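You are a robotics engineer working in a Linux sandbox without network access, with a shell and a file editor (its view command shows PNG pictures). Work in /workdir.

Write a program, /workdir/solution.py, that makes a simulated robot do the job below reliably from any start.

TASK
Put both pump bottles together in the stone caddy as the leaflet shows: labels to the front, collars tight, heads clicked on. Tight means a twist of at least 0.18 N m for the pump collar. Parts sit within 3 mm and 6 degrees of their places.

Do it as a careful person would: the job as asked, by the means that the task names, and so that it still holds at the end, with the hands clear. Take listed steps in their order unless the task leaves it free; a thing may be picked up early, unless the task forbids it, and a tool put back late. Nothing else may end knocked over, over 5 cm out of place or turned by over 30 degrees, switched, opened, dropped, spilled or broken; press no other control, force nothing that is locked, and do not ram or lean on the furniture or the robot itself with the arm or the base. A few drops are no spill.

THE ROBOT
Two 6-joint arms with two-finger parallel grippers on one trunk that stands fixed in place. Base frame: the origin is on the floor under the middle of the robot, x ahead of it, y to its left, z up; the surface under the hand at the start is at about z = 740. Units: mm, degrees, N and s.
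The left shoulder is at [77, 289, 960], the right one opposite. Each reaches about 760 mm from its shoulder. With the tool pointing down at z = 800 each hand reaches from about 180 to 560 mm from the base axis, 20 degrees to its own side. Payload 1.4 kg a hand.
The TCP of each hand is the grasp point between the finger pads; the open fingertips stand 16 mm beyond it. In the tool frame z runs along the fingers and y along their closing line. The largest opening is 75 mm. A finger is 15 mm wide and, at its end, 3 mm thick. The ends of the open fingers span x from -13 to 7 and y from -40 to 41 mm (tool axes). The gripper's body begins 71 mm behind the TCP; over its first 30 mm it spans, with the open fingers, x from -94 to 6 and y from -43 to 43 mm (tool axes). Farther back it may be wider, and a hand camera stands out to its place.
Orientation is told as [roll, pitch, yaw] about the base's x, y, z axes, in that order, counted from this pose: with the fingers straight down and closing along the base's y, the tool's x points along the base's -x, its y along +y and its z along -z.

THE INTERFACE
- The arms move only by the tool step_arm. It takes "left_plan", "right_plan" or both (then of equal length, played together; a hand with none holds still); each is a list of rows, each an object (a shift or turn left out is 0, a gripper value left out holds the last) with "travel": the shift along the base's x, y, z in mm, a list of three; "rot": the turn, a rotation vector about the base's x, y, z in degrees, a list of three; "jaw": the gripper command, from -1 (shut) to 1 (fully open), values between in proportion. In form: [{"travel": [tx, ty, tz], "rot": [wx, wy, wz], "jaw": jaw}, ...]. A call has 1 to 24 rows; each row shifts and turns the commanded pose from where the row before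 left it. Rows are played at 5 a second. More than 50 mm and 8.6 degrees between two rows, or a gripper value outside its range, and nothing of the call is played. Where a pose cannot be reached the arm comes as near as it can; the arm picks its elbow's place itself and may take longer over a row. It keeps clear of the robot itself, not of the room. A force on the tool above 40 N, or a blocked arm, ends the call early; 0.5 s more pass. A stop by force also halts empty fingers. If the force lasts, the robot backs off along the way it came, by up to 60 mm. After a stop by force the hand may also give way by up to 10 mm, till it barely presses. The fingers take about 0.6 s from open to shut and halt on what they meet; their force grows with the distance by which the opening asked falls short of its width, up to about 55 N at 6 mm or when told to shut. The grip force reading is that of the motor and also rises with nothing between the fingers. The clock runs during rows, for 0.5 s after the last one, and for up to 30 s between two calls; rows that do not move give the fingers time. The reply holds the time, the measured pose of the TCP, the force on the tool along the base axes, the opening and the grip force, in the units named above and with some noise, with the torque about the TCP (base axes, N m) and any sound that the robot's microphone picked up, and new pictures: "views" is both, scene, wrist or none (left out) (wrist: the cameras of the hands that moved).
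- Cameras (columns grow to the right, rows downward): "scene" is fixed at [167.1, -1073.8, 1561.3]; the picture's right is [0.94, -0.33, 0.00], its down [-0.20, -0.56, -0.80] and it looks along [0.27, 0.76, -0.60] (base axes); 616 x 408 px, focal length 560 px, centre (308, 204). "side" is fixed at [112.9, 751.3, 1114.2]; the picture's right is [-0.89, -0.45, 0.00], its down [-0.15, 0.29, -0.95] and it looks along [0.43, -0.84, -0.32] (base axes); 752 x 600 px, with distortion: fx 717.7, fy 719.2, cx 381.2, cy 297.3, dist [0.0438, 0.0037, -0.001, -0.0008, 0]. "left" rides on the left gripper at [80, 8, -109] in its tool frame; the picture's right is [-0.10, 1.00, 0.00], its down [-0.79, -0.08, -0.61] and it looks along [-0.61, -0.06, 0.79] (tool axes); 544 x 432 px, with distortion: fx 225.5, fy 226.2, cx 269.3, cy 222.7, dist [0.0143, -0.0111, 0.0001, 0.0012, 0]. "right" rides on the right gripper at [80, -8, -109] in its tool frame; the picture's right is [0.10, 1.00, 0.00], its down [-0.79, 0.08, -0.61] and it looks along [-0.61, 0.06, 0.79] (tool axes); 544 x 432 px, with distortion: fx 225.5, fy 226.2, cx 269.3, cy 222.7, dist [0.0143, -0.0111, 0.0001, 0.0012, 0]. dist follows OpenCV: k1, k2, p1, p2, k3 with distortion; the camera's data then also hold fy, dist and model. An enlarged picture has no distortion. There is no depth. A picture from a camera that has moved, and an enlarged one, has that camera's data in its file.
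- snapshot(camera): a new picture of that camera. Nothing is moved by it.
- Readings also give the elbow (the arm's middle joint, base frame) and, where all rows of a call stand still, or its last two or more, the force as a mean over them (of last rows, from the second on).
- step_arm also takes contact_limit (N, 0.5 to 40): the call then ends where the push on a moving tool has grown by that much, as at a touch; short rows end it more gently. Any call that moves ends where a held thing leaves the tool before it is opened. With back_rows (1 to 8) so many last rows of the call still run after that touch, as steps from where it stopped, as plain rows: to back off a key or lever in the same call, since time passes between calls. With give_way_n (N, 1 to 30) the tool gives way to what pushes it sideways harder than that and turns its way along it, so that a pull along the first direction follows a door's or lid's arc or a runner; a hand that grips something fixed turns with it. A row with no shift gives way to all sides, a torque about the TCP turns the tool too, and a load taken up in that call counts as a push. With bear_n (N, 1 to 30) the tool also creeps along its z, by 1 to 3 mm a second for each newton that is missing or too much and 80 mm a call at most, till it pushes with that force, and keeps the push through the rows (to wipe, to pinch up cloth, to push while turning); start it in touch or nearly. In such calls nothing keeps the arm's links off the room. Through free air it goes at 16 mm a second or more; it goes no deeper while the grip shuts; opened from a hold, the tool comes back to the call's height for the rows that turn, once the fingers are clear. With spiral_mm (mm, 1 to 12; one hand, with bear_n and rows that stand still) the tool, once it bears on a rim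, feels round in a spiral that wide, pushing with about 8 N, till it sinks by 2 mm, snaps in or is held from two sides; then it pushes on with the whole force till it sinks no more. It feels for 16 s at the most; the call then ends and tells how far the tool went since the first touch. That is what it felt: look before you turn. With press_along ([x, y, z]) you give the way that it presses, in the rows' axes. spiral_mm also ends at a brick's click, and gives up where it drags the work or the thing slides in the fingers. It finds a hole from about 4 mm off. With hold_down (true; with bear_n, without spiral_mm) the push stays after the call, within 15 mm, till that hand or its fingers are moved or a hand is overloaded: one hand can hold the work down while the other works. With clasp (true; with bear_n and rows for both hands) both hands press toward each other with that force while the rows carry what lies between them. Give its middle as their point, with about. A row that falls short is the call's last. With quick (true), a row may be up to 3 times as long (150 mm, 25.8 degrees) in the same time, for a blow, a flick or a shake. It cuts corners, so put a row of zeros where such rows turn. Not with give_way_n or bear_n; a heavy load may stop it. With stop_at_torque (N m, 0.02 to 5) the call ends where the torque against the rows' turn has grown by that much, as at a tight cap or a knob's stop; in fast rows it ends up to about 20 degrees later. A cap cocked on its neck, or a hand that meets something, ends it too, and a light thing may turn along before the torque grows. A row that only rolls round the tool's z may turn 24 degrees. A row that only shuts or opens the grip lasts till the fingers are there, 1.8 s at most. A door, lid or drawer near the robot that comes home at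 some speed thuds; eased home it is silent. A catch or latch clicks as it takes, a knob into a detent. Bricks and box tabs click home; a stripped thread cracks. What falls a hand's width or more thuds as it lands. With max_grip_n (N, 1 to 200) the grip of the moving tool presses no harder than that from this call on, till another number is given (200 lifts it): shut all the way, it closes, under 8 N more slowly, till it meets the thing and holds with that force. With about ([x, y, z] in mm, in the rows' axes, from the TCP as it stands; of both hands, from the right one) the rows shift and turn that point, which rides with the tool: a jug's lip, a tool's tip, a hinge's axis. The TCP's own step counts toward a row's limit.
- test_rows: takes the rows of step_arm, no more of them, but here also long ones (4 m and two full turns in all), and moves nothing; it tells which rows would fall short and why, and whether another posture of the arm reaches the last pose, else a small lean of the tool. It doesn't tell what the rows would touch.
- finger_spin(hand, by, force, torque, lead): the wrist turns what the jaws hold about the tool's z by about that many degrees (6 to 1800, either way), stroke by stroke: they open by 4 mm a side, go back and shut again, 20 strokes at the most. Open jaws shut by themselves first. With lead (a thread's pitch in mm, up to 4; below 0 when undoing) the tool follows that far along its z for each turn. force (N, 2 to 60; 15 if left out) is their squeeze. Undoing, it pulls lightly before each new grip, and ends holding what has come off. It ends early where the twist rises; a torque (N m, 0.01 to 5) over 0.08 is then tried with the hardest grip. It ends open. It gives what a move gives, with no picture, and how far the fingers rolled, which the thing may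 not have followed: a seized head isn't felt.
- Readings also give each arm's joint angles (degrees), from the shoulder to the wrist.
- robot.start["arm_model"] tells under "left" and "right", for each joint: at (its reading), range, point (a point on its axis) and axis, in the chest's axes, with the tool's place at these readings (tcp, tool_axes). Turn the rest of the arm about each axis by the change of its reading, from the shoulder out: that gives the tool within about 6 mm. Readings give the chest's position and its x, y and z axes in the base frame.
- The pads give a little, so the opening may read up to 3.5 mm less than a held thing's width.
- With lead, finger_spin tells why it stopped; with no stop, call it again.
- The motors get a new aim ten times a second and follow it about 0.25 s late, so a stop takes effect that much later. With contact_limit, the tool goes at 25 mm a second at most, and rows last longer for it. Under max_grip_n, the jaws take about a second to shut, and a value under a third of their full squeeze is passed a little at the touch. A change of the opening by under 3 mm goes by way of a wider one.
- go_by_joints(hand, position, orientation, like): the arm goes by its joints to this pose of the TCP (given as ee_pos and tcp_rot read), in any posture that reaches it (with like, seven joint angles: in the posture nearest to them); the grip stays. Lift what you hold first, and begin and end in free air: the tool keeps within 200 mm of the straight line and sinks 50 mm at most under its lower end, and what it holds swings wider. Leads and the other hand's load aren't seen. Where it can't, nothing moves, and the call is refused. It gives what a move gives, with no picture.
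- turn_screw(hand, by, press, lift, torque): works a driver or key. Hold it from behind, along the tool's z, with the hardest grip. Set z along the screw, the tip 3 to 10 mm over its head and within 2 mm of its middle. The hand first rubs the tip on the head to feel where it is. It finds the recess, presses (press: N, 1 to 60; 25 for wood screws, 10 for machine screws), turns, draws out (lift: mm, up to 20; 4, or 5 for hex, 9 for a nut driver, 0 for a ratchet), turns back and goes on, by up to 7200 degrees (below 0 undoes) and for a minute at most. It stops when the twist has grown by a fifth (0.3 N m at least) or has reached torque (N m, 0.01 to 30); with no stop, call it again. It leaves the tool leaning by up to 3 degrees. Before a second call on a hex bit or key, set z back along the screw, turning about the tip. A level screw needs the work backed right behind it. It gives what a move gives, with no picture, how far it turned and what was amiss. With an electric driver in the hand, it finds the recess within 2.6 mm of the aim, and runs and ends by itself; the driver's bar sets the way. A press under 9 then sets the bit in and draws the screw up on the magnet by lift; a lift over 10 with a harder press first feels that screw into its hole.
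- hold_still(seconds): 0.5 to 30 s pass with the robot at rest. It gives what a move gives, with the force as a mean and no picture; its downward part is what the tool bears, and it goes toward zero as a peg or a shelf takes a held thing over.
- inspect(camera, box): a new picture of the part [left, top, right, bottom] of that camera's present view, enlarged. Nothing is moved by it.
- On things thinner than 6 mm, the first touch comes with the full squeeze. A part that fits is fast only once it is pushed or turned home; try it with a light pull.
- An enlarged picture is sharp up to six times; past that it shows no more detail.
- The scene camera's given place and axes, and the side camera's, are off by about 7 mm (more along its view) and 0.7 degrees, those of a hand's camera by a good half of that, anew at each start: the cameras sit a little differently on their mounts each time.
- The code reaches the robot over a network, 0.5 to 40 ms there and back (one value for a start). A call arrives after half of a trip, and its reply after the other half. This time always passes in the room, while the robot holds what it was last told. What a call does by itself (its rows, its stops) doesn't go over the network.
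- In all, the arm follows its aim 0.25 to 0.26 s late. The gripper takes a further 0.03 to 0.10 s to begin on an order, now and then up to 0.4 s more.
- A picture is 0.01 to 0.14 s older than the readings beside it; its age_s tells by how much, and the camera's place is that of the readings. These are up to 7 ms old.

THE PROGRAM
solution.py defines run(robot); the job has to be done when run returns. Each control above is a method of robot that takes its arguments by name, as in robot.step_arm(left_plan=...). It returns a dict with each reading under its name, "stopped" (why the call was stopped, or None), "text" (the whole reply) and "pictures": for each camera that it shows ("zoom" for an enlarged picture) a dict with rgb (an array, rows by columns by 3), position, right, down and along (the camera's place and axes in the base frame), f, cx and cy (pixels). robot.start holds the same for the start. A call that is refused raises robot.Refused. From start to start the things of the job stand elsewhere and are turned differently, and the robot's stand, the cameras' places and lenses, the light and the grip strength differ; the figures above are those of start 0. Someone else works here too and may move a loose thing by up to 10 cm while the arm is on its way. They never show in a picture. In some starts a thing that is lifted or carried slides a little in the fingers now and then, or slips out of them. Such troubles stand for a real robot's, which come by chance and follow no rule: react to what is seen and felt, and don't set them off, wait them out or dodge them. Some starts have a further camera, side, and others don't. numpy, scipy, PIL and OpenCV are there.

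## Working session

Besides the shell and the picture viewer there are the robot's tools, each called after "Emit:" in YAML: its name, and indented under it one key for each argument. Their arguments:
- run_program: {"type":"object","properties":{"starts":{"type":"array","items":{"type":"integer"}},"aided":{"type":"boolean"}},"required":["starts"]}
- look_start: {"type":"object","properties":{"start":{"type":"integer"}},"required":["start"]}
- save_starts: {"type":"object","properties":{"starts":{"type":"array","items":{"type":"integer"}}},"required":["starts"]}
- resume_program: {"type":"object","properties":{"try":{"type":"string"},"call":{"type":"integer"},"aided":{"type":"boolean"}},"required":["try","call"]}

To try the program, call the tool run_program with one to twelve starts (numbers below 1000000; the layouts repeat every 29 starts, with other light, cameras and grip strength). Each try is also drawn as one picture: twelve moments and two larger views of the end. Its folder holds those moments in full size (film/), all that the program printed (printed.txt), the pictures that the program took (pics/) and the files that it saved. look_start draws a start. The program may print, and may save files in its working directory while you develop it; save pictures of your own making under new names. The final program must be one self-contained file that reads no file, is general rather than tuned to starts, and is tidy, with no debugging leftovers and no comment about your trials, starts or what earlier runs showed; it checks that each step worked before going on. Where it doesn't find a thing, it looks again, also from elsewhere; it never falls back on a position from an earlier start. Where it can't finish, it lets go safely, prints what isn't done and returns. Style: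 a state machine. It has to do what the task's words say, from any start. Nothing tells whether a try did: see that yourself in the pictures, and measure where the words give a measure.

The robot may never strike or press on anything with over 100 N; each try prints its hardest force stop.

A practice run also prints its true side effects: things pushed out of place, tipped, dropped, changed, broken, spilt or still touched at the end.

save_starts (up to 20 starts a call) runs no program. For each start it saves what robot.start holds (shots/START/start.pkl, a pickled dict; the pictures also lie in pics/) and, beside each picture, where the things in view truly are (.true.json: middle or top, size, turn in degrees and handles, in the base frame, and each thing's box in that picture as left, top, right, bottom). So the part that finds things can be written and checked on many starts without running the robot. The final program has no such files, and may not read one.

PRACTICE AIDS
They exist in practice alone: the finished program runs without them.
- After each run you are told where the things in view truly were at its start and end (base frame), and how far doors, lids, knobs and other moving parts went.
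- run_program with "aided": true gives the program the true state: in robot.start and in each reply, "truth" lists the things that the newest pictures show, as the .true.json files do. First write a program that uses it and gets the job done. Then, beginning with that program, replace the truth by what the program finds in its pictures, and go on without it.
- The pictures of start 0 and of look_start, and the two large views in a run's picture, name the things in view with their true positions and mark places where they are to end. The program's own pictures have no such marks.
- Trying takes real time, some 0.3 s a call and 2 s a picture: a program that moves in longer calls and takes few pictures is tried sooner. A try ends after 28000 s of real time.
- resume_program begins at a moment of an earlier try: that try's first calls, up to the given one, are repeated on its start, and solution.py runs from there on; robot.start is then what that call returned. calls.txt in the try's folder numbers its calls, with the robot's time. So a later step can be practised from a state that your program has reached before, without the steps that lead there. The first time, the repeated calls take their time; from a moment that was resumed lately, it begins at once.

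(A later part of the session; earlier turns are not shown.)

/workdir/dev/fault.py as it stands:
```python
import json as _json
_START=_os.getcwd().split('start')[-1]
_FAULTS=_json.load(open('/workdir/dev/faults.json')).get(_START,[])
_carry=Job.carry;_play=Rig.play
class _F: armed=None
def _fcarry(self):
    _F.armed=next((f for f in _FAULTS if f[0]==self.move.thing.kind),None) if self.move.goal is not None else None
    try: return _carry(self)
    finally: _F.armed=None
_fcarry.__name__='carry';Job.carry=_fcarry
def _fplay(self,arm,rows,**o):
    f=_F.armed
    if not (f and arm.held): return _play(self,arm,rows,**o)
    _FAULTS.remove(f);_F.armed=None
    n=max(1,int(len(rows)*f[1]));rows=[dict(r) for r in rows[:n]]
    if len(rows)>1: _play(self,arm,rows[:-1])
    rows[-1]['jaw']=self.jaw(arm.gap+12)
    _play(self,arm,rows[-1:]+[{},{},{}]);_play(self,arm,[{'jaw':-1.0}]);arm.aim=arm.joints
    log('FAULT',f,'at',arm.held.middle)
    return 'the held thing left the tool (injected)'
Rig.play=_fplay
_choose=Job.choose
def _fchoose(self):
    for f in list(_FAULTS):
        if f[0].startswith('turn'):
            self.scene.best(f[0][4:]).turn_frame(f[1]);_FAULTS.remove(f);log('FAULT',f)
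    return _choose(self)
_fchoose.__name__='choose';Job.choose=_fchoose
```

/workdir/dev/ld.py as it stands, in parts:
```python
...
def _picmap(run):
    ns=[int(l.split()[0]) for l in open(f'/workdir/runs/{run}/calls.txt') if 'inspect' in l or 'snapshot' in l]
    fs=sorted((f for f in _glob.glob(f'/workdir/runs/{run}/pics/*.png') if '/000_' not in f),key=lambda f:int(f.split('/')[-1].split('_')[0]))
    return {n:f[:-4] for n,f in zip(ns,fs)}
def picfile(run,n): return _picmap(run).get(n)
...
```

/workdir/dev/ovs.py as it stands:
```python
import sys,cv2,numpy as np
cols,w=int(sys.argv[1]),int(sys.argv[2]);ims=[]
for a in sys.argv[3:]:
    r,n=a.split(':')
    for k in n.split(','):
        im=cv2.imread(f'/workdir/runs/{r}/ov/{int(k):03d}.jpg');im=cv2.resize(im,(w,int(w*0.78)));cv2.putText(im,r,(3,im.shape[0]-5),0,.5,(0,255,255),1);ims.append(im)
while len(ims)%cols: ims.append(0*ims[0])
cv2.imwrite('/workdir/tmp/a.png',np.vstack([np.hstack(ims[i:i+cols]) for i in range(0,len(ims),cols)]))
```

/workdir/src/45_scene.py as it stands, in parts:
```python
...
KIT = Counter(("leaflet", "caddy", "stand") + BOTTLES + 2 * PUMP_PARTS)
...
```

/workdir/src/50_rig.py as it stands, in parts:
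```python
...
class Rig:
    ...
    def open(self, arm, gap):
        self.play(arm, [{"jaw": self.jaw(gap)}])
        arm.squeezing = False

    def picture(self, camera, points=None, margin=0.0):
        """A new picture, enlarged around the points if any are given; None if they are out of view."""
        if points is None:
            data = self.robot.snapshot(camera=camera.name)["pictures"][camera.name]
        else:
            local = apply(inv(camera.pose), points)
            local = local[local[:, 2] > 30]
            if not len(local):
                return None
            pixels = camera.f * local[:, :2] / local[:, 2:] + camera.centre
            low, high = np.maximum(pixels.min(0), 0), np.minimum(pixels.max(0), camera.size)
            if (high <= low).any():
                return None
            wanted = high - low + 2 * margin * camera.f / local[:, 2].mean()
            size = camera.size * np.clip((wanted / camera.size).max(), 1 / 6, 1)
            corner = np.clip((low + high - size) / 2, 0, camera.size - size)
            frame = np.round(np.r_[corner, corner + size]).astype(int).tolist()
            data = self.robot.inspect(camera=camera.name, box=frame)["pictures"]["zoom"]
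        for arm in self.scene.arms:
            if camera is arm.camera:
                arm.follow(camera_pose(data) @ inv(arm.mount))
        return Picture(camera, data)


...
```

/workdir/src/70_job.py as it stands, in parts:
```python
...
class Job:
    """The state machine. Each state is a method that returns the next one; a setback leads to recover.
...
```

```bash
cd /workdir && grep "MOVE\|SETBACK\|green at\|SEAT" runs/044_start2222/log.txt | cut -c1-170; grep -B8 SETBACK runs/044_start2222/log.txt | cut -c1-170
```

```text
[20 t200 c7]        green at [ 574.8 -152.7  776.2] tilt 114.0 yaw 92.9
[22 t200 c17] MOVE barrel green right hold 1 cost 12.22 final False lean 108.0 from [ 546. -223.  752.] to [ 426. -453.] pick [ 7. 58. 70. 31.  6. 23.]
[42 t234 c19] MOVE green green right hold 1 cost 4.86 final False lean 78.0 from [ 574. -152.  776.] to [ 456. -371.] pick [ -3.  69.  61.  48. -36.  92.]
[44 t240 c19]        green at [ 576.8 -152.9  776.4] tilt 114.2 yaw 88.7
[51 t245 c19] SETBACK approach the green is not between the fingers
[63 t248 c20]        green at [ 605.5 -162.9  764.9] tilt 90.0 yaw 96.3
[64 t248 c23] MOVE green green right hold 0 cost 2.64 final False lean -42.0 from [ 605. -163.  765.] to [ 511. -179.] pick [ 21.  46. 107. -19.  17. -12.]
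[66 t257 c23]        green at [ 605.7 -162.3  764.9] tilt 90.0 yaw 104.0
[69 t259 c23]        green at [ 606.  -162.6  764.8] tilt 90.0 yaw 104.3
[74 t263 c23]        green at [ 602.4 -150.9  800.2] tilt 89.5 yaw 103.8
[76 t266 c24]        green at [ 485.1 -226.9  805.8] tilt 90.0 yaw 162.6
[79 t268 c24]        green at [ 492.7 -230.4  772.1] tilt 90.1 yaw 163.5
[83 t273 c24]        green at [ 496.1 -230.6  765. ] tilt 90.0 yaw 164.1
[83 t273 c25] MOVE green green right hold 0 cost 0.89 final True lean 54.0 from [ 496. -231.  765.] to [599. -68.] pick [-15.  55.  88.  45. -36.  87.]
[86 t280 c25]        green at [ 496.8 -231.8  765. ] tilt 90.0 yaw 163.5
[89 t282 c25]        green at [ 496.6 -232.   765. ] tilt 90.1 yaw 163.5
[93 t285 c25]        green at [ 500.7 -233.5  802.9] tilt 91.2 yaw 163.4
[96 t292 c25]        green at [597.1 -68.  844.7] tilt 1.6 yaw -94.0
[98 t293 c25]        green at [596.8 -68.  839.8] tilt 0.9 yaw -93.8
[101 t295 c25]        green at [598.6 -67.4 834. ] tilt 0.3 yaw -93.7
[102 t295 c25]        green at [596.8 -67.7 834.8] tilt 0.7 yaw -93.7
[103 t295 c25]        green at [596.7 -67.4 835.4] tilt 1.0 yaw -93.5
[114 t308 c26]        green at [600.3 -67.6 802.5] tilt 0.6 yaw -94.7
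[114 t308 c26]        green at [599.3 -67.7 802.6] tilt 0.7 yaw -95.0
[114 t308 c26]        green at [599.3 -67.7 802.3] tilt 0.6 yaw -94.5
[117 t308 c26] SEAT green [ 0.5 -0.6  0.   0.1 -0.5 -0.7] tilt 0.53 False
[44 t240 c19]        green at [ 576.8 -152.9  776.4] tilt 114.2 yaw 88.7
[45 t241 c19]     right 3 rows [  1.1  -0.8 -15. ]  -> [ 567.3 -196.7  789.1] F [ 2.3 -0.1  0.9] T [-0.02, 0.0, 0.0] gap 43.9 0.3  right joints allow a turn about the too
[46 t241 c19]   fit 41 right green m0.44 s1.00 x2 step [-0.2 -0.4  0.6  0.1  0.1 -0.3] scale 2.9
[47 t242 c19]     right 2 rows [ 0.1  0.  -8.7]  -> [ 567.  -196.3  781.2] F [-0.8  0.   1.4] T [0.01, 0.02, 0.04] gap 43.9 0.1  right joints allow a turn about the tool'
[48 t243 c19]     right 1 rows [-0.  -0.1 -0.8]  -> [ 567.1 -196.9  780.3] F [-3.5  0.9  1. ] T [0.01, -0.03, -0.02] gap 43.9 0.1  right joints allow a turn about the too
[49 t244 c19]     right 1 rows [-0.1  0.1 -0.4]  -> [ 566.9 -196.7  779.9] F [-0.5  0.1  0.2] T [0.0, -0.04, 0.03] gap 43.9 0.0  right joints allow a turn about the tool'
[50 t245 c19]     right 3 rows [  0.9   0.  -17.3]  -> [ 567.2 -196.2  761.9] F [-1.8  0.4  1.1] T [0.01, 0.04, 0.01] gap 43.9 0.1  right joints allow a turn about the to
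[51 t245 c19]   fit 42 right green m0.21 s0.79 x6 step [-0.4  2.  -0.  -0.2 -0.3 -0.3] scale 3.0
[51 t245 c19] SETBACK approach the green is not between the fingers
```

```bash
cd /workdir && export OMP_NUM_THREADS=1 OPENBLAS_NUM_THREADS=1 && python dev/ovs.py 3 520 044_start2222:40,41,42
```

```text
(no output)
```

View /workdir/tmp/a.png

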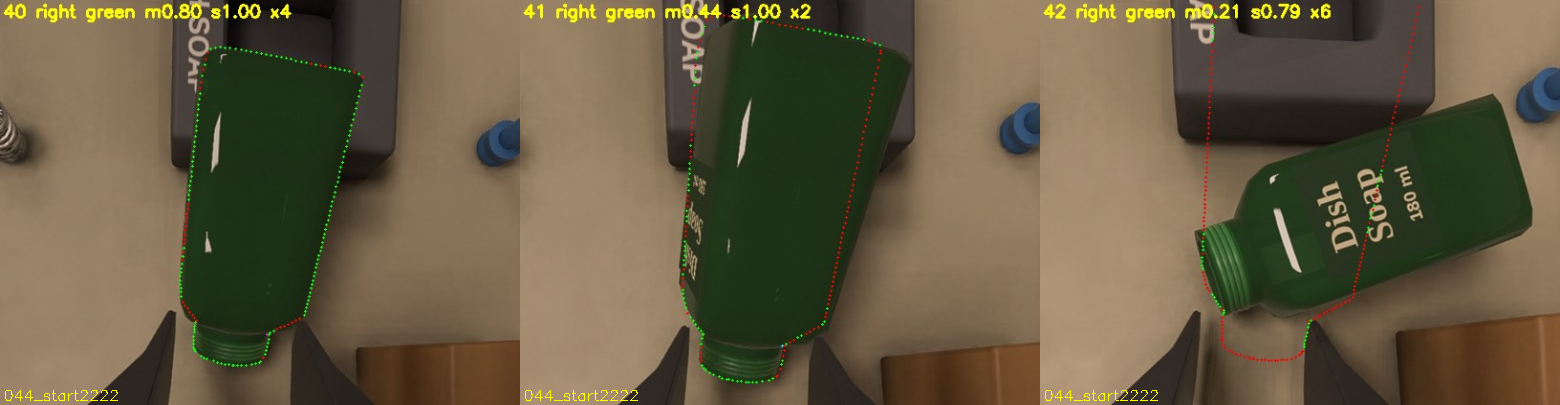

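```bash
cd /workdir && cat > dev/faults.json <<'E'
{"1013":[["amber",0.85],["green",0.85]],
"1014":[["amber",0.95],["green",0.75]],
"1015":[["green",0.9],["barrel",0.9]],
"1016":[["amber",0.8],["barrel",0.85]],
"1017":[["green",0.8],["barrel",0.95]],
"1018":[["amber",0.9],["barrel",0.8]],
"1019":[["green",0.95],["barrel",0.9],["barrel",0.85]],
"1020":[["amber",0.7],["green",0.7]],
"1021":[["green",0.88],["amber",0.88]],
"1022":[["amber",1.0],["barrel",1.0]]}
E
cat > tmp/x_fault.py <<'E'
_conf=Job.confirm
_KINDS=[f[0] for f in _FAULTS]
def _c2(self):
    r=_conf(self)
    n=sum(p.kind in _KINDS for s in self.stacks.values() for p in s)
    return None if not _FAULTS and n>=sum(KIT[k] for k in set(_KINDS)) else r
_c2.__name__='confirm';Job.confirm=_c2
E
dev/B dev/fault.py tmp/x_fault.py
```

```text
2844 lines
```

Emit:
run_program:
  starts: [1013,1014,1015,1016,1017,1018,1019,1020,1021,1022]
  aided: true

```text
start 1013: the program ran to its end; ended at 520 s after 432 calls; force stops 0; side effects: none; picture: runs/045_start1013/film.png
truly, at the start (base frame, mm): stone caddy middle [468.0, -22.0, 756.0], turned 90.0 degrees; hand wash bottle middle [591.0, 236.0, 794.0], turned -80.0 degrees; pump barrel middle [674.0, -185.0, 752.0], turned 134.0 degrees; pump spring middle [459.0, -156.0, 753.0], turned -171.0 degrees; pump piston middle [572.0, 19.0, 764.0], turned 31.0 degrees; dish soap bottle middle [701.0, 224.0, 794.0], turned -90.0 degrees; pump barrel middle [509.0, -451.0, 752.0], turned -118.0 degrees; pump spring middle [326.0, -303.0, 753.0], turned 80.0 degrees; pump piston middle [653.0, -311.0, 764.0], turned 162.0 degrees; pump collar middle [477.0, 189.0, 755.0], turned -112.0 degrees; pump head middle [390.0, 295.0, 752.0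], turned -80.0 degrees; pump collar middle [361.0, 151.0, 755.0], turned -75.0 degrees; pump head middle [421.0, 424.0, 752.0], turned 3.0 degrees; pump stand middle [572.0, -215.0, 778.0], turned -90.0 degrees
truly, at the end (base frame, mm): stone caddy middle [468.0, -22.0, 756.0], turned 90.0 degrees; hand wash bottle middle [487.0, -50.0, 803.0], turned -71.0 degrees; pump barrel middle [386.0, -449.0, 751.0], turned 14.0 degrees; pump spring middle [459.0, -156.0, 753.0], turned -171.0 degrees; pump piston middle [572.0, 19.0, 764.0], turned 31.0 degrees; dish soap bottle middle [467.0, 30.0, 802.0], turned 90.0 degrees; pump barrel middle [509.0, -451.0, 752.0], turned -118.0 degrees; pump spring middle [326.0, -303.0, 753.0], turned 80.0 degrees; pump piston middle [653.0, -311.0, 764.0], turned 162.0 degrees; pump collar middle [477.0, 189.0, 755.0], turned -112.0 degrees; pump head middle [390.0, 295.0, 752.0], turned -80.0 degrees; pump collar middle [361.0, 151.0, 755.0], turned -75.0 degrees; pump head middle [421.0, 424.0, 752.0], turned 3.0 degrees; pump stand middle [571.0, -216.0, 778.0], turned -90.0 degrees
Setback in carry: the left arm was stopped: the held thing left the tool (injected).
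Setback in carry: the left arm was stopped: the held thing left the tool (injected).
Not done: the bottle is not in place on the amber side; the barrel is not in place on the amber side; the spring is not in place on the amber side; the piston is not in place on the amber side; the collar is not in place on the amber side; the head is not in place on the amber side; the barrel is not in place on the green side; the spring is not in place on the green side; the piston is not in place on the green side; the collar is not in place on the green side; the head is not in place on the green side.

start 1014: the program ran to its end; ended at 531 s after 439 calls; force stops 0; side effects: none; picture: runs/045_start1014/film.png
truly, at the start (base frame, mm): stone caddy middle [510.0, -114.0, 756.0], turned -76.0 degrees; hand wash bottle middle [594.0, 79.0, 794.0], turned -79.0 degrees; pump barrel middle [331.0, -572.0, 752.0], turned 2.0 degrees; pump spring middle [347.0, -86.0, 753.0], turned -77.0 degrees; pump piston middle [616.0, -215.0, 764.0], turned 11.0 degrees; dish soap bottle middle [529.0, 167.0, 794.0], turned -108.0 degrees; pump barrel middle [346.0, -222.0, 752.0], turned 156.0 degrees; pump spring middle [399.0, -381.0, 753.0], turned -9.0 degrees; pump piston middle [762.0, -388.0, 764.0], turned -152.0 degrees; pump collar middle [319.0, -8.0, 755.0], turned -88.0 degrees; pump head middle [426.0, 143.0, 752.0], turned -118.0 degrees; pump collar middle [328.0, 94.0, 755.0], turned 61.0 degrees; pump head middle [401.0, 268.0, 752.0], turned -63.0 degrees; pump stand middle [572.0, -365.0, 778.0], turned -90.0 degrees
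truly, at the end (base frame, mm): stone caddy middle [510.0, -114.0, 756.0], turned -76.0 degrees; hand wash bottle middle [497.0, -64.0, 802.0], turned -76.0 degrees; pump barrel middle [331.0, -572.0, 752.0], turned 2.0 degrees; pump spring middle [347.0, -86.0, 753.0], turned -77.0 degrees; pump piston middle [616.0, -215.0, 764.0], turned 11.0 degrees; dish soap bottle middle [523.0, -165.0, 802.0], turned -75.0 degrees; pump barrel middle [348.0, -223.0, 751.0], turned 156.0 degrees; pump spring middle [399.0, -381.0, 753.0], turned -9.0 degrees; pump piston middle [438.0, -532.0, 764.0], turned -153.0 degrees; pump collar middle [319.0, -8.0, 755.0], turned -88.0 degrees; pump head middle [426.0, 143.0, 752.0], turned -118.0 degrees; pump collar middle [328.0, 94.0, 755.0], turned 61.0 degrees; pump head middle [401.0, 268.0, 752.0], turned -63.0 degrees; leaflet middle [807.0, -56.0, 873.0], turned -75.0 degrees; pump stand middle [573.0, -364.0, 778.0], turned -90.0 degrees
Setback in carry: the left arm was stopped: the held thing left the tool (injected).
Setback in carry: the right arm was stopped: the held thing left the tool (injected).

start 1015: the program ran to its end; ended at 257 s after 279 calls; force stops 0; side effects: none; picture: runs/045_start1015/film.png
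truly, at the start (base frame, mm): stone caddy middle [503.0, -45.0, 756.0], turned -111.0 degrees; hand wash bottle middle [620.0, 161.0, 794.0], turned -94.0 degrees; pump barrel middle [330.0, -395.0, 751.0], turned -19.0 degrees; pump spring middle [547.0, -380.0, 753.0], turned 36.0 degrees; pump piston middle [497.0, -222.0, 764.0], turned 51.0 degrees; dish soap bottle middle [575.0, 246.0, 794.0], turned -108.0 degrees; pump barrel middle [344.0, -174.0, 752.0], turned 158.0 degrees; pump spring middle [696.0, -201.0, 753.0], turned -99.0 degrees; pump piston middle [694.0, -71.0, 764.0], turned 157.0 degrees; pump collar middle [323.0, 46.0, 755.0], turned -71.0 degrees; pump head middle [487.0, 177.0, 752.0], turned 162.0 degrees; pump collar middle [380.0, 134.0, 755.0], turned -58.0 degrees; pump head middle [388.0, 331.0, 752.0], turned -85.0 degrees; pump stand middle [572.0, -265.0, 778.0], turned -90.0 degrees
truly, at the end (base frame, mm): stone caddy middle [503.0, -45.0, 756.0], turned -111.0 degrees; hand wash bottle middle [521.0, 4.0, 802.0], turned -111.0 degrees; pump barrel middle [485.0, -93.0, 815.0], turned 30.0 degrees; pump spring middle [547.0, -380.0, 753.0], turned 36.0 degrees; pump piston middle [370.0, -190.0, 748.0], turned -138.0 degrees; dish soap bottle middle [485.0, -93.0, 802.0], turned -111.0 degrees; pump barrel middle [521.0, 3.0, 815.0], turned 52.0 degrees; pump spring middle [696.0, -201.0, 753.0], turned -99.0 degrees; pump piston middle [694.0, -71.0, 764.0], turned 157.0 degrees; pump collar middle [323.0, 46.0, 755.0], turned -71.0 degrees; pump head middle [487.0, 177.0, 752.0], turned 162.0 degrees; pump collar middle [380.0, 134.0, 755.0], turned -58.0 degrees; pump head middle [388.0, 331.0, 752.0], turned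 -85.0 degrees; pump stand middle [576.0, -264.0, 778.0], turned -91.0 degrees; leaflet middle [870.0, -63.0, 873.0], turned -93.0 degrees
Setback in carry: the left arm was stopped: the held thing left the tool (injected).
Setback in carry: the right arm was stopped: the held thing left the tool (injected).

start 1016: the program ran to its end; ended at 371 s after 331 calls; force stops 0; side effects: fp rack was pushed out of place; picture: runs/045_start1016/film.png
truly, at the start (base frame, mm): stone caddy middle [570.0, -203.0, 756.0], turned -25.0 degrees; hand wash bottle middle [532.0, 21.0, 794.0], turned -113.0 degrees; pump barrel middle [714.0, -546.0, 752.0], turned 27.0 degrees; pump spring middle [499.0, -538.0, 753.0], turned 172.0 degrees; pump piston middle [401.0, -444.0, 764.0], turned -16.0 degrees; dish soap bottle middle [558.0, 150.0, 794.0], turned -90.0 degrees; pump barrel middle [394.0, -223.0, 752.0], turned -24.0 degrees; pump spring middle [397.0, -572.0, 753.0], turned -63.0 degrees; pump piston middle [567.0, -642.0, 764.0], turned 4.0 degrees; pump collar middle [416.0, -25.0, 755.0], turned -73.0 degrees; pump head middle [453.0, 141.0, 752.0], turned -102.0 degrees; pump collar middle [454.0, 72.0, 755.0], turned -74.0 degrees; pump head middle [562.0, 219.0, 752.0], turned -74.0 degrees; pump stand middle [622.0, -415.0, 778.0], turned -90.0 degrees
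truly, at the end (base frame, mm): stone caddy middle [570.0, -203.0, 756.0], turned -25.0 degrees; hand wash bottle middle [539.0, -221.0, 797.0], turned -9.0 degrees; pump barrel middle [559.0, -548.0, 751.0], turned -150.0 degrees; pump spring middle [499.0, -538.0, 753.0], turned 172.0 degrees; pump piston middle [401.0, -444.0, 764.0], turned -16.0 degrees; dish soap bottle middle [616.0, -224.0, 802.0], turned -24.0 degrees; pump barrel middle [394.0, -223.0, 752.0], turned -24.0 degrees; pump spring middle [397.0, -572.0, 753.0], turned -63.0 degrees; pump piston middle [567.0, -642.0, 764.0], turned 4.0 degrees; pump collar middle [416.0, -25.0, 755.0], turned -73.0 degrees; pump head middle [453.0, 141.0, 752.0], turned -102.0 degrees; pump collar middle [454.0, 72.0, 755.0], turned -74.0 degrees; pump head middle [562.0, 219.0, 752.0], turned -74.0 degrees; pump stand middle [519.0, -358.0, 778.0], turned -129.0 degrees
Setback in carry: the right arm was stopped: the held thing left the tool (injected).
Setback in carry: the right arm was stopped: stopped in row 7 (right hand): the held thing left the tool; the commanded pose is now the measured one.
Setback in carry: the right arm was stopped: the held thing left the tool (injected).
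Not done: the bottle is not in place on the amber side; the barrel is not in place on the amber side; the spring is not in place on the amber side; the piston is not in place on the amber side; the collar is not in place on the amber side; the head is not in place on the amber side; the barrel is not in place on the green side; the spring is not in place on the green side; the piston is not in place on the green side; the collar is not in place on the green side; the head is not in place on the green side; the stand is not back in its place.

start 1017: the program ran to its end; ended at 654 s after 485 calls; force stops 0; side effects: none; picture: runs/045_start1017/film.png
truly, at the start (base frame, mm): stone caddy middle [521.0, -40.0, 756.0], turned -95.0 degrees; hand wash bottle middle [498.0, 114.0, 794.0], turned -58.0 degrees; pump barrel middle [509.0, -424.0, 752.0], turned 115.0 degrees; pump spring middle [317.0, -153.0, 753.0], turned -68.0 degrees; pump piston middle [499.0, -198.0, 764.0], turned -121.0 degrees; dish soap bottle middle [645.0, 193.0, 794.0], turned -63.0 degrees; pump barrel middle [394.0, -159.0, 751.0], turned -14.0 degrees; pump spring middle [617.0, 3.0, 753.0], turned 69.0 degrees; pump piston middle [671.0, -201.0, 764.0], turned -8.0 degrees; pump collar middle [321.0, 49.0, 755.0], turned -84.0 degrees; pump head middle [410.0, 271.0, 752.0], turned 163.0 degrees; pump collar middle [349.0, 183.0, 755.0], turned -100.0 degrees; pump head middle [537.0, 350.0, 752.0], turned -55.0 degrees; pump stand middle [572.0, -265.0, 778.0], turned -90.0 degrees
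truly, at the end (base frame, mm): stone caddy middle [521.0, -40.0, 756.0], turned -95.0 degrees; hand wash bottle middle [525.0, 12.0, 802.0], turned -95.0 degrees; pump barrel middle [525.0, 12.0, 815.0], turned 85.0 degrees; pump spring middle [317.0, -153.0, 753.0], turned -68.0 degrees; pump piston middle [499.0, -198.0, 764.0], turned -121.0 degrees; dish soap bottle middle [516.0, -91.0, 802.0], turned -95.0 degrees; pump barrel middle [520.0, -73.0, 858.0], turned 106.0 degrees; pump spring middle [617.0, 3.0, 753.0], turned 69.0 degrees; pump piston middle [671.0, -201.0, 764.0], turned -8.0 degrees; pump collar middle [321.0, 49.0, 755.0], turned -84.0 degrees; pump head middle [410.0, 271.0, 752.0], turned 163.0 degrees; pump collar middle [349.0, 183.0, 755.0], turned -100.0 degrees; pump head middle [537.0, 350.0, 752.0], turned -55.0 degrees; pump stand middle [572.0, -265.0, 778.0], turned -90.0 degrees
Setback in carry: the left arm was stopped: the held thing left the tool (injected).
Setback in carry: the right arm was stopped: the held thing left the tool (injected).
Not done: the spring is not in place on the amber side; the piston is not in place on the amber side; the collar is not in place on the amber side; the head is not in place on the amber side; the barrel is not in place on the green side; the spring is not in place on the green side; the piston is not in place on the green side; the collar is not in place on the green side; the head is not in place on the green side.

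start 1018: the program ran to its end; ended at 406 s after 313 calls; force stops 0; side effects: none; picture: runs/045_start1018/film.png
truly, at the start (base frame, mm): stone caddy middle [436.0, -164.0, 756.0], turned -100.0 degrees; hand wash bottle middle [540.0, 73.0, 794.0], turned -48.0 degrees; pump barrel middle [704.0, -369.0, 752.0], turned 164.0 degrees; pump spring middle [398.0, -343.0, 753.0], turned 76.0 degrees; pump piston middle [556.0, -578.0, 764.0], turned 12.0 degrees; dish soap bottle middle [583.0, 197.0, 794.0], turned -106.0 degrees; pump barrel middle [353.0, -462.0, 751.0], turned 18.0 degrees; pump spring middle [291.0, -450.0, 753.0], turned -45.0 degrees; pump piston middle [347.0, -345.0, 764.0], turned -124.0 degrees; pump collar middle [398.0, -10.0, 755.0], turned -117.0 degrees; pump head middle [327.0, 97.0, 752.0], turned -51.0 degrees; pump collar middle [422.0, 69.0, 755.0], turned -59.0 degrees; pump head middle [350.0, 211.0, 752.0], turned -81.0 degrees; pump stand middle [572.0, -365.0, 778.0], turned -90.0 degrees
truly, at the end (base frame, mm): stone caddy middle [436.0, -164.0, 756.0], turned -100.0 degrees; hand wash bottle middle [599.0, -173.0, 765.0], turned 55.0 degrees; pump barrel middle [542.0, -244.0, 751.0], turned 134.0 degrees; pump spring middle [398.0, -343.0, 753.0], turned 76.0 degrees; pump piston middle [556.0, -578.0, 764.0], turned 12.0 degrees; dish soap bottle middle [427.0, -216.0, 802.0], turned -99.0 degrees; pump barrel middle [353.0, -462.0, 751.0], turned 18.0 degrees; pump spring middle [291.0, -450.0, 753.0], turned -45.0 degrees; pump piston middle [347.0, -345.0, 764.0], turned -124.0 degrees; pump collar middle [473.0, -4.0, 755.0], turned -120.0 degrees; pump head middle [327.0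, 97.0, 752.0], turned -51.0 degrees; pump collar middle [422.0, 69.0, 755.0], turned -59.0 degrees; pump head middle [350.0, 211.0, 752.0], turned -81.0 degrees; pump stand middle [572.0, -365.0, 778.0], turned -90.0 degrees
Setback in carry: the right arm was stopped: the held thing left the tool (injected).
Setback in carry: the left arm was stopped: the held thing left the tool (injected).
Not done: the bottle is not in place on the amber side; the barrel is not in place on the amber side; the spring is not in place on the amber side; the piston is not in place on the amber side; the collar is not in place on the amber side; the head is not in place on the amber side; the barrel is not in place on the green side; the spring is not in place on the green side; the piston is not in place on the green side; the collar is not in place on the green side; the head is not in place on the green side.

start 1019: the program ran to its end; ended at 356 s after 274 calls; force stops 0; side effects: none; picture: runs/045_start1019/film.png
truly, at the start (base frame, mm): stone caddy middle [581.0, 34.0, 756.0], turned 9.0 degrees; hand wash bottle middle [604.0, 161.0, 794.0], turned -51.0 degrees; pump barrel middle [346.0, -279.0, 753.0], turned -69.0 degrees; pump spring middle [446.0, -7.0, 753.0], turned 123.0 degrees; pump piston middle [569.0, -389.0, 764.0], turned -22.0 degrees; dish soap bottle middle [664.0, 295.0, 794.0], turned -113.0 degrees; pump barrel middle [574.0, -148.0, 752.0], turned -34.0 degrees; pump spring middle [398.0, 11.0, 753.0], turned 81.0 degrees; pump piston middle [414.0, -152.0, 764.0], turned -177.0 degrees; pump collar middle [488.0, 213.0, 755.0], turned 12.0 degrees; pump head middle [546.0, 296.0, 752.0], turned -126.0 degrees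; pump collar middle [407.0, 152.0, 755.0], turned -14.0 degrees; pump head middle [425.0, 356.0, 752.0], turned -111.0 degrees; pump stand middle [622.0, -215.0, 778.0], turned -90.0 degrees
truly, at the end (base frame, mm): stone caddy middle [581.0, 34.0, 756.0], turned 9.0 degrees; hand wash bottle middle [530.0, 26.0, 802.0], turned 9.0 degrees; pump barrel middle [346.0, -279.0, 753.0], turned -69.0 degrees; pump spring middle [446.0, -7.0, 753.0], turned 123.0 degrees; pump piston middle [569.0, -389.0, 764.0], turned -22.0 degrees; dish soap bottle middle [615.0, -36.0, 765.0], turned 107.0 degrees; pump barrel middle [574.0, -148.0, 752.0], turned -34.0 degrees; pump spring middle [398.0, 11.0, 753.0], turned 81.0 degrees; pump piston middle [414.0, -152.0, 764.0], turned -177.0 degrees; pump collar middle [488.0, 213.0, 755.0], turned 12.0 degrees; pump head middle [546.0, 296.0, 752.0], turned -126.0 degrees; pump collar middle [407.0, 152.0, 755.0], turned -14.0 degrees; pump head middle [425.0, 356.0, 752.0], turned -111.0 degrees
Setback in carry: the left arm was stopped: the held thing left the tool (injected).
Not done: the barrel is not in place on the amber side; the spring is not in place on the amber side; the piston is not in place on the amber side; the collar is not in place on the amber side; the head is not in place on the amber side; the bottle is not in place on the green side; the barrel is not in place on the green side; the spring is not in place on the green side; the piston is not in place on the green side; the collar is not in place on the green side; the head is not in place on the green side.

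start 1020: the program ran to its end; ended at 286 s after 288 calls; force stops 0; side effects: none; picture: runs/045_start1020/film.png
truly, at the start (base frame, mm): stone caddy middle [550.0, -92.0, 756.0], turned -70.0 degrees; hand wash bottle middle [492.0, 79.0, 794.0], turned 7.0 degrees; pump barrel middle [608.0, -444.0, 752.0], turned 49.0 degrees; pump spring middle [481.0, -345.0, 753.0], turned 129.0 degrees; pump piston middle [408.0, -219.0, 764.0], turned -96.0 degrees; dish soap bottle middle [668.0, 198.0, 794.0], turned 111.0 degrees; pump barrel middle [407.0, -159.0, 752.0], turned 117.0 degrees; pump spring middle [662.0, -137.0, 753.0], turned 104.0 degrees; pump piston middle [365.0, -402.0, 764.0], turned 44.0 degrees; pump collar middle [381.0, -43.0, 755.0], turned 155.0 degrees; pump head middle [494.0, 185.0, 752.0], turned -60.0 degrees; pump collar middle [412.0, 124.0, 755.0], turned 112.0 degrees; pump head middle [447.0, 315.0, 752.0], turned -112.0 degrees; pump stand middle [622.0, -315.0, 778.0], turned -90.0 degrees
truly, at the end (base frame, mm): stone caddy middle [550.0, -92.0, 756.0], turned -70.0 degrees; hand wash bottle middle [533.0, -43.0, 802.0], turned -70.0 degrees; pump barrel middle [608.0, -444.0, 752.0], turned 49.0 degrees; pump spring middle [481.0, -345.0, 753.0], turned 129.0 degrees; pump piston middle [408.0, -219.0, 764.0], turned -96.0 degrees; dish soap bottle middle [569.0, -140.0, 802.0], turned -70.0 degrees; pump barrel middle [407.0, -159.0, 752.0], turned 117.0 degrees; pump spring middle [448.0, -505.0, 753.0], turned 82.0 degrees; pump piston middle [365.0, -402.0, 764.0], turned 44.0 degrees; pump collar middle [381.0, -43.0, 755.0], turned 155.0 degrees; pump head middle [509.0, 192.0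, 752.0], turned -57.0 degrees; pump collar middle [390.0, 123.0, 755.0], turned 115.0 degrees; pump head middle [447.0, 315.0, 752.0], turned -112.0 degrees; pump stand middle [622.0, -315.0, 778.0], turned -90.0 degrees; leaflet middle [850.0, -156.0, 873.0], turned -93.0 degrees
Setback in carry: the right arm was stopped: stopped in row 21 (right hand): the held thing left the tool; the commanded pose is now the measured one.
Setback in carry: the left arm was stopped: the held thing left the tool (injected).
Setback in carry: the left arm was stopped: the held thing left the tool (injected).

start 1021: the program ran to its end; ended at 552 s after 438 calls; force stops 0; side effects: none; picture: runs/045_start1021/film.png
truly, at the start (base frame, mm): stone caddy middle [490.0, -134.0, 756.0], turned -170.0 degrees; hand wash bottle middle [502.0, 54.0, 794.0], turned 103.0 degrees; pump barrel middle [791.0, -299.0, 752.0], turned 52.0 degrees; pump spring middle [519.0, -447.0, 753.0], turned -13.0 degrees; pump piston middle [414.0, -443.0, 764.0], turned -76.0 degrees; dish soap bottle middle [733.0, 151.0, 794.0], turned -107.0 degrees; pump barrel middle [417.0, -517.0, 751.0], turned 29.0 degrees; pump spring middle [404.0, 8.0, 753.0], turned 42.0 degrees; pump piston middle [655.0, -102.0, 764.0], turned 11.0 degrees; pump collar middle [431.0, 62.0, 755.0], turned 14.0 degrees; pump head middle [590.0, 248.0, 752.0], turned -66.0 degrees; pump collar middle [522.0, 160.0, 755.0], turned -95.0 degrees; pump head middle [385.0, 243.0, 752.0], turned -106.0 degrees; pump stand middle [622.0, -315.0, 778.0], turned -90.0 degrees
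truly, at the end (base frame, mm): stone caddy middle [490.0, -134.0, 756.0], turned -170.0 degrees; hand wash bottle middle [541.0, -124.0, 802.0], turned -170.0 degrees; pump barrel middle [469.0, 220.0, 751.0], turned 142.0 degrees; pump spring middle [519.0, -447.0, 753.0], turned -13.0 degrees; pump piston middle [414.0, -443.0, 764.0], turned -76.0 degrees; dish soap bottle middle [733.0, 151.0, 794.0], turned -107.0 degrees; pump barrel middle [417.0, -517.0, 751.0], turned 29.0 degrees; pump spring middle [404.0, 8.0, 753.0], turned 42.0 degrees; pump piston middle [655.0, -102.0, 764.0], turned 11.0 degrees; pump collar middle [431.0, 62.0, 755.0], turned 14.0 degrees; pump head middle [590.0, 248.0, 752.0], turned -66.0 degrees; pump collar middle [522.0, 160.0, 755.0], turned -95.0 degrees; pump head middle [385.0, 243.0, 752.0], turned -106.0 degrees; pump stand middle [621.0, -315.0, 778.0], turned -90.0 degrees
Setback in approach: the barrel is not where it was.
Setback in carry: the left arm was stopped: the held thing left the tool (injected).
Not done: the barrel is not in place on the amber side; the spring is not in place on the amber side; the piston is not in place on the amber side; the collar is not in place on the amber side; the head is not in place on the amber side; the bottle is not in place on the green side; the barrel is not in place on the green side; the spring is not in place on the green side; the piston is not in place on the green side; the collar is not in place on the green side; the head is not in place on the green side.

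start 1022: the program ran to its end; ended at 336 s after 344 calls; force stops 0; side effects: none; picture: runs/045_start1022/film.png
truly, at the start (base frame, mm): stone caddy middle [509.0, -169.0, 756.0], turned 80.0 degrees; hand wash bottle middle [533.0, 81.0, 794.0], turned -89.0 degrees; pump barrel middle [711.0, -344.0, 752.0], turned -10.0 degrees; pump spring middle [354.0, -362.0, 753.0], turned -109.0 degrees; pump piston middle [512.0, -520.0, 764.0], turned -93.0 degrees; dish soap bottle middle [606.0, 48.0, 794.0], turned -103.0 degrees; pump barrel middle [576.0, -526.0, 752.0], turned -9.0 degrees; pump spring middle [479.0, -329.0, 753.0], turned 130.0 degrees; pump piston middle [723.0, -219.0, 764.0], turned -164.0 degrees; pump collar middle [472.0, -8.0, 755.0], turned -40.0 degrees; pump head middle [367.0, 167.0, 752.0], turned 11.0 degrees; pump collar middle [405.0, 32.0, 755.0], turned -89.0 degrees; pump head middle [536.0, 176.0, 752.0], turned -116.0 degrees; pump stand middle [622.0, -365.0, 778.0], turned -90.0 degrees
truly, at the end (base frame, mm): stone caddy middle [509.0, -169.0, 756.0], turned 80.0 degrees; hand wash bottle middle [499.0, -221.0, 802.0], turned 80.0 degrees; pump barrel middle [518.0, -118.0, 815.0], turned 49.0 degrees; pump spring middle [354.0, -362.0, 753.0], turned -109.0 degrees; pump piston middle [512.0, -520.0, 764.0], turned -93.0 degrees; dish soap bottle middle [518.0, -119.0, 802.0], turned 80.0 degrees; pump barrel middle [499.0, -221.0, 815.0], turned 131.0 degrees; pump spring middle [479.0, -329.0, 753.0], turned 130.0 degrees; pump piston middle [442.0, 175.0, 764.0], turned -164.0 degrees; pump collar middle [472.0, -8.0, 755.0], turned -40.0 degrees; pump head middle [367.0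, 167.0, 752.0], turned 11.0 degrees; pump collar middle [405.0, 32.0, 755.0], turned -89.0 degrees; pump head middle [536.0, 176.0, 752.0], turned -116.0 degrees; pump stand middle [616.0, -366.0, 778.0], turned -90.0 degrees; leaflet middle [864.0, -219.0, 873.0], turned -87.0 degrees
Setback in carry: the right arm was stopped: the held thing left the tool (injected).
Setback in carry: the left arm was stopped: the held thing left the tool (injected).
```

```bash
cd /workdir; for s in 1021 1018 1019; do echo "#### $s"; grep "MOVE\|SETBACK\|FAULT\|SEAT\|KNOWN" runs/045_start$s/log.txt | sed 's/lea\[[^]]*\]t3//; s/\(col\|hea\|pis\|spr\)\[[^]]*\]t[0-9] *//g' | cut -c1-190 | awk '/KNOWN/{k++; if (k>4 && k%10) next} {print}'; done
```

```text
#### 1021
[68 t35 c25] KNOWN {'green': 1}  cad[ 485 -139]t3 sta[ 618 -321]t3 amb[498  49]t3 bar[ 788 -306]t3 bar[ 412 -524]t3 
[73 t42 c26] KNOWN {'green': 1}  cad[ 486 -139]t3 sta[ 618 -321]t3 amb[499  49]t3 bar[ 788 -305]t3 bar[ 413 -524]t3 
[77 t49 c26] KNOWN {'green': 1}  cad[ 486 -139]t3 sta[ 618 -321]t3 amb[498  49]t3 bar[ 788 -306]t3 bar[ 412 -524]t3 
[80 t53 c27] KNOWN {'green': 1}  cad[ 486 -139]t3 sta[ 618 -321]t3 amb[498  49]t3 bar[ 788 -306]t3 bar[ 412 -524]t3 
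[105 t84 c43] KNOWN {'green': 1}  cad[ 486 -139]t3 sta[ 619 -322]t3 amb[499  48]t3 bar[ 789 -306]t3 bar[ 413 -524]t3 bar[ 784 -323]t1
[114 t108 c49] MOVE stand amber right hold 0 cost 18.61 final False lean 30.0 from [ 619. -322.  778.] to [ 462. -345.] pick [-2. 54. 64. 31. -3. -2.]
[129 t126 c49] MOVE stand amber right hold 0 cost 0.87 final False lean 20.81 from [ 625. -323.  794.] to [ 462. -345.] pick [-2. 52. 64. 33. -3. -2.]
[139 t137 c53] MOVE barrel amber right hold 5 cost 13.45 final False lean 126.0 from [ 784. -324.  752.] to [413. 197.] pick [-1. 78. 44.  6.  4. 44.]
[144 t146 c58] MOVE barrel amber right hold 5 cost 13.99 final False lean 132.0 from [ 789. -307.  752.] to [430. 173.] pick [ 3. 80. 41.  7. 13. 42.]
[147 t151 c58] SETBACK approach the barrel is not where it was
[163 t154 c62] MOVE barrel amber right hold 5 cost 13.46 final False lean 132.0 from [ 787. -308.  752.] to [429. 174.] pick [ 3. 79. 42.  7. 14. 42.]
[186 t181 c64] MOVE amber amber left hold 0 cost 0.99 final True lean 54.0 from [497.  51. 794.] to [ 536. -129.] pick [-16.  52.  68.  51.  53.  77.]
[200 t204 c65] FAULT ['amber', 0.88] at [ 543.5 -102.4  916.7]
[200 t204 c65] SETBACK carry the left arm was stopped: the held thing left the tool (injected)
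[218 t207 c71] MOVE amber amber left hold 0 cost 4.15 final False lean -48.0 from [590.  81. 765.] to [502.  -5.] pick [-12.  51.  87.   9.  29.  35.]
[236 t233 c72] MOVE amber amber right hold 0 cost 1.13 final True lean 30.0 from [502.  -5. 794.] to [ 536. -129.] pick [ 30.  48.  68.  38. -19. -32.]
[268 t268 c73] SEAT amber [ 0.2 -0.1 -0.2  0.2 -0.2  0. ] tilt 0.24 False
[268 t268 c74] MOVE stand green right hold 0 cost 0.95 final False lean 30.0 from [ 461. -346.  778.] to [ 616. -321.] pick [-11.  25. 114.  16. -21. -37.]
[280 t281 c74] MOVE stand green right hold 0 cost 2.87 final False lean 21.44 from [ 465. -345.  795.] to [ 616. -321.] pick [-11.  23. 112.  21. -21. -37.]
[322 t344 c86] KNOWN {'green': 1}  cad[ 484 -138]t3 sta[ 614 -321]t3 bar[ 410 -524]t3 bar[464 216]t3
[357 t404 c100] KNOWN {'green': 1}  cad[ 483 -138]t3 sta[ 614 -321]t3 bar[ 410 -524]t3 bar[464 216]t3
[398 t481 c114] KNOWN {'green': 1}  cad[ 483 -138]t3 sta[ 614 -321]t3 bar[ 409 -524]t3 bar[464 216]t3
[436 t548 c127] KNOWN {'green': 1}  cad[ 483 -138]t3 sta[ 614 -321]t3 bar[ 409 -524]t3 bar[464 216]t3
#### 1018
[60 t34 c23] KNOWN {'spring': 1}  cad[ 438 -163]t3 sta[ 574 -365]t3 amb[543  74]t3 gre[586 200]t3 bar[ 707 -369]t3 bar[ 354 -462]t3 
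[66 t40 c25] KNOWN {'spring': 1}  cad[ 438 -162]t3 sta[ 575 -364]t3 amb[543  75]t3 gre[586 200]t3 bar[ 707 -368]t3 bar[ 355 -461]t3 sta[554 105]t1
[70 t47 c25] KNOWN {'spring': 1}  cad[ 439 -163]t3 sta[ 576 -365]t3 amb[544  75]t3 gre[588 200]t3 bar[ 709 -369]t3 bar[ 356 -462]t3 sta[556 105]t1
[73 t52 c25] KNOWN {'spring': 1}  cad[ 439 -163]t3 sta[ 576 -365]t3 amb[544  75]t3 gre[588 200]t3 bar[ 709 -369]t3 bar[ 356 -462]t3 sta[556 105]t1
[86 t68 c32] MOVE barrel amber right hold 1 cost 8.02 final False lean 120.0 from [ 708. -369.  752.] to [463. 150.] pick [ -7.  74.  46.  23. -29. -78.]
[103 t98 c33] FAULT ['barrel', 0.8] at [ 551.3  157.1 1009.4]
[103 t98 c33] SETBACK carry the right arm was stopped: the held thing left the tool (injected)
[120 t102 c47] MOVE amber amber left hold 0 cost 0.22 final True lean 36.0 from [544.  75. 794.] to [ 448. -112.] pick [-27.  43.  80.  26.  -8. -10.]
[133 t135 c47] FAULT ['amber', 0.9] at [ 470.2 -127.6  870.9]
[133 t135 c47] SETBACK carry the left arm was stopped: the held thing left the tool (injected)
[153 t139 c50] KNOWN {}  cad[ 439 -163]t3 sta[ 576 -365]t3 amb[ 604 -172]t3 gre[588 199]t3 bar[ 546 -243]t3 bar[ 356 -462]t3 sta[558 103]t1
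[153 t139 c52] MOVE green green left hold 0 cost 0.81 final True lean 48.0 from [588. 199. 794.] to [ 431. -215.] pick [-3. 44. 82. 22. 35. 41.]
[195 t185 c54] SEAT green [-0.1 -0.1 -0.  -0.2  0.2  0. ] tilt 0.29 False
[224 t245 c72] KNOWN {}  cad[ 440 -163]t3 sta[ 576 -365]t3 amb[ 604 -173]t3 bar[ 546 -244]t3 bar[ 356 -462]t3 sta[558 103]t1
[248 t293 c92] KNOWN {}  cad[ 440 -163]t3 sta[ 576 -365]t3 amb[ 604 -173]t3 bar[ 546 -244]t3 bar[ 356 -462]t3 sta[558 103]t1
[277 t356 c111] KNOWN {}  cad[ 440 -163]t3 sta[ 576 -365]t3 amb[ 604 -173]t3 bar[ 546 -244]t3 bar[ 356 -462]t3 sta[558 103]t1
#### 1019
[67 t34 c25] KNOWN {}  cad[583  38]t3 sta[ 625 -212]t3 gre[667 300]t3 amb[607 165]t3 bar[ 577 -145]t3 bar[ 348 -277]t1
[67 t34 c27] MOVE green green left hold 0 cost 1.84 final False lean 66.0 from [668. 300. 794.] to [460. -87.] pick [  7.  46.  96. -29.  30.  11.]
[81 t57 c27] FAULT ['green', 0.95] at [497.7 -80.7 861.6]
[81 t57 c27] SETBACK carry the left arm was stopped: the held thing left the tool (injected)
[101 t60 c35] KNOWN {}  cad[582  38]t3 sta[ 624 -212]t3 amb[605 165]t3 bar[ 576 -145]t3 gre[617 -31]t2? bar[ 342 -275]t1
[101 t60 c37] MOVE amber amber left hold 0 cost 0.54 final True lean 48.0 from [606. 166. 794.] to [531.  30.] pick [-4. 51. 68. 32. 44. 53.]
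[132 t97 c38] SEAT amber [ 0.1 -0.7  0.1 -0.1  0.1  0.2] tilt 0.12 False
[138 t105 c41] KNOWN {}  cad[582  38]t3 sta[ 624 -211]t3 gre[617 -31]t3? bar[ 575 -144]t3 bar[ 342 -275]t1
[142 t114 c44] KNOWN {}  cad[582  38]t3 sta[ 624 -211]t3 gre[617 -31]t3? bar[ 575 -144]t3 bar[ 342 -275]t1
[167 t157 c61] KNOWN {}  cad[582  38]t3 sta[ 624 -211]t3 gre[617 -31]t3? bar[ 575 -144]t3 bar[ 346 -277]t1
[203 t210 c82] KNOWN {'barrel': 1}  cad[582  38]t3 sta[ 625 -211]t3 gre[617 -31]t3? bar[ 576 -144]t3
[238 t280 c112] KNOWN {'barrel': 1}  cad[582  38]t3 sta[ 624 -211]t3 gre[617 -31]t3? bar[ 576 -144]t3
[267 t340 c142] KNOWN {'barrel': 1}  cad[582  38]t3 sta[ 624 -211]t3 gre[617 -31]t3? bar[ 575 -144]t3
```

```bash
cd /workdir && export OMP_NUM_THREADS=1 OPENBLAS_NUM_THREADS=1 && grep -n "green" runs/045_start1021/log.txt | grep -v KNOWN | cut -c1-170 | head -30; grep KNOWN runs/045_start1021/log.txt | head -3 | cut -c1-100;  cat > tmp/snaps.py <<'E'
from dev.ld import *
import sys
run=sys.argv[1];lo,hi=int(sys.argv[2]),int(sys.argv[3])
snaps=[int(l.split()[0]) for l in open(f'runs/{run}/calls.txt') if 'snapshot' in l]
ims=[]
for n in [n for n in snaps if lo<=n<=hi][:12]:
    im=cv2.resize(cv2.imread(picfile(run,n)+'.png'),(400,310));cv2.putText(im,str(n),(3,20),0,.7,(0,255,255),2);ims.append(im)
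while len(ims)%4: ims.append(0*ims[0])
cv2.imwrite('tmp/a.png',np.vstack([np.hstack(ims[k:k+4]) for k in range(0,len(ims),4)]))
E
python -m tmp.snaps 045_start1021 0 110
```

```text
22:[11 t3 c7]   blob scene green [723. 134.] 300 []
68:[31 t3 c11]   blob side green [850. 354.] 311 []
96:[47 t17 c13]   blob left green [709. 133.] 38 []
112:[57 t23 c17]   blob left green [713. 149.] 140 []
120:[63 t30 c20]   blob right green [707. 137.] 40 []
127:[68 t35 c23]   blob right green [714. 140.] 66 []
132:[72 t42 c26]   blob right green [749. 226.] 521 []
159:[85 t61 c27]   fit 51 right green m0.37 s0.77 x5 step [ 0.5 -0.7  3.1 -2.   0.1  1.5] scale 3.7
160:[85 t61 c27]   fit 52 scene green m0.05 s0.51 x0 step [ 0.2 -0.4  0.5 -0.5  0.1  0.5] scale 2.3
161:[85 t61 c27]   fit 53 side green m0.08 s0.67 x0 step [ 0.6 -0.1  0.5 -0.4 -0.6  0. ] scale 3.8
162:[85 t61 c27]   fit 54 right green m0.37 s0.77 x5 step [ 0.5 -0.7  3.1 -2.   0.1  1.5] scale 3.7
163:[85 t61 c27]   fit 55 scene green m0.05 s0.51 x0 step [ 0.2 -0.4  0.5 -0.5  0.1  0.5] scale 2.3
164:[85 t61 c27]   fit 56 side green m0.08 s0.67 x0 step [ 0.6 -0.1  0.5 -0.4 -0.6  0. ] scale 3.8
165:[85 t61 c27]   fit 57 right green m0.43 s0.77 x2 step [ 0.7 -0.1  2.3 -0.8  0.1  0.5] scale 3.7
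166:[85 t61 c27]   fit 58 scene green m0.06 s0.52 x0 step [ 0.1 -0.3  0.2 -0.4  0.1  0.5] scale 2.3
167:[85 t61 c28]   fit 59 side green m0.06 s0.70 x0 step [ 0.1 -0.1  0.3 -0.1 -0.1 -0.1] scale 3.8
168:[85 t61 c28]   fit 60 right green m0.44 s0.78 x1 step [ 0.7  0.1  0.8 -0.1  0.   0.4] scale 3.8
169:[85 t61 c28]   fit 61 scene green m0.05 s0.54 x0 step [ 0.1  0.6 -0.5  0.6  0.   0.7] scale 2.3
170:[85 t61 c28]   fit 62 side green m0.03 s0.72 x0 step [ 0.   0.2 -0.1  0.3  0.5  0. ] scale 3.8
171:[85 t61 c28]   fit 63 right green m0.50 s0.78 x1 step [ 0.2 -0.   0.1  0.6  0.4  0.5] scale 3.9
172:[85 t61 c28]   fit 64 scene green m0.06 s0.55 x0 step [ 0.3  0.4 -0.3  0.3 -0.2  0.4] scale 2.3
173:[85 t61 c28]   fit 65 side green m0.08 s0.74 x1 step [ 0.4  0.9  0.7  0.6  0.6 -0. ] scale 3.8
174:[85 t61 c28]   fit 66 right green m0.50 s0.79 x3 step [ 0.  -0.2 -1.6  1.1  0.5  0.5] scale 3.9
175:[85 t61 c28]   fit 67 scene green m0.06 s0.57 x0 step [ 0.2  0.1 -0.1 -0.  -0.2  0.6] scale 2.3
176:[85 t61 c28]   fit 68 side green m0.06 s0.76 x1 step [ 0.2 -1.  -0.6 -0.8 -0.8  0.1] scale 3.8
177:[85 t61 c28]   fit 69 right green m0.51 s0.82 x7 step [-0.2 -0.6 -2.5  1.5  0.6  0.6] scale 4.0
178:[85 t61 c28]   fit 70 scene green m0.06 s0.59 x0 step [ 0.2  0.1 -0.2 -0.  -0.1  0.5] scale 2.3
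179:[85 t61 c28]   fit 71 side green m0.07 s0.78 x1 step [0.8 0.2 0.3 0.2 0.2 0.2] scale 3.8
180:[85 t61 c28]   fit 72 right green m0.34 s0.68 x10 step [ 0.4 -0.8 -2.9  2.  -0.6 -0.9] scale 4.1
181:[85 t61 c28]   fit 73 scene green m0.06 s0.61 x0 step [-0.2  0.3 -0.4  0.1  0.1  0.1] scale 2.3
[68 t35 c25] KNOWN {'green': 1} lea[918   4]t3 cad[ 485 -139]t3 sta[ 618 -321]t3 amb[498  49]t3 bar[
[73 t42 c26] KNOWN {'green': 1} lea[918   4]t3 cad[ 486 -139]t3 sta[ 618 -321]t3 amb[499  49]t3 bar[
[77 t49 c26] KNOWN {'green': 1} lea[918   4]t3 cad[ 486 -139]t3 sta[ 618 -321]t3 amb[498  49]t3 bar[
```

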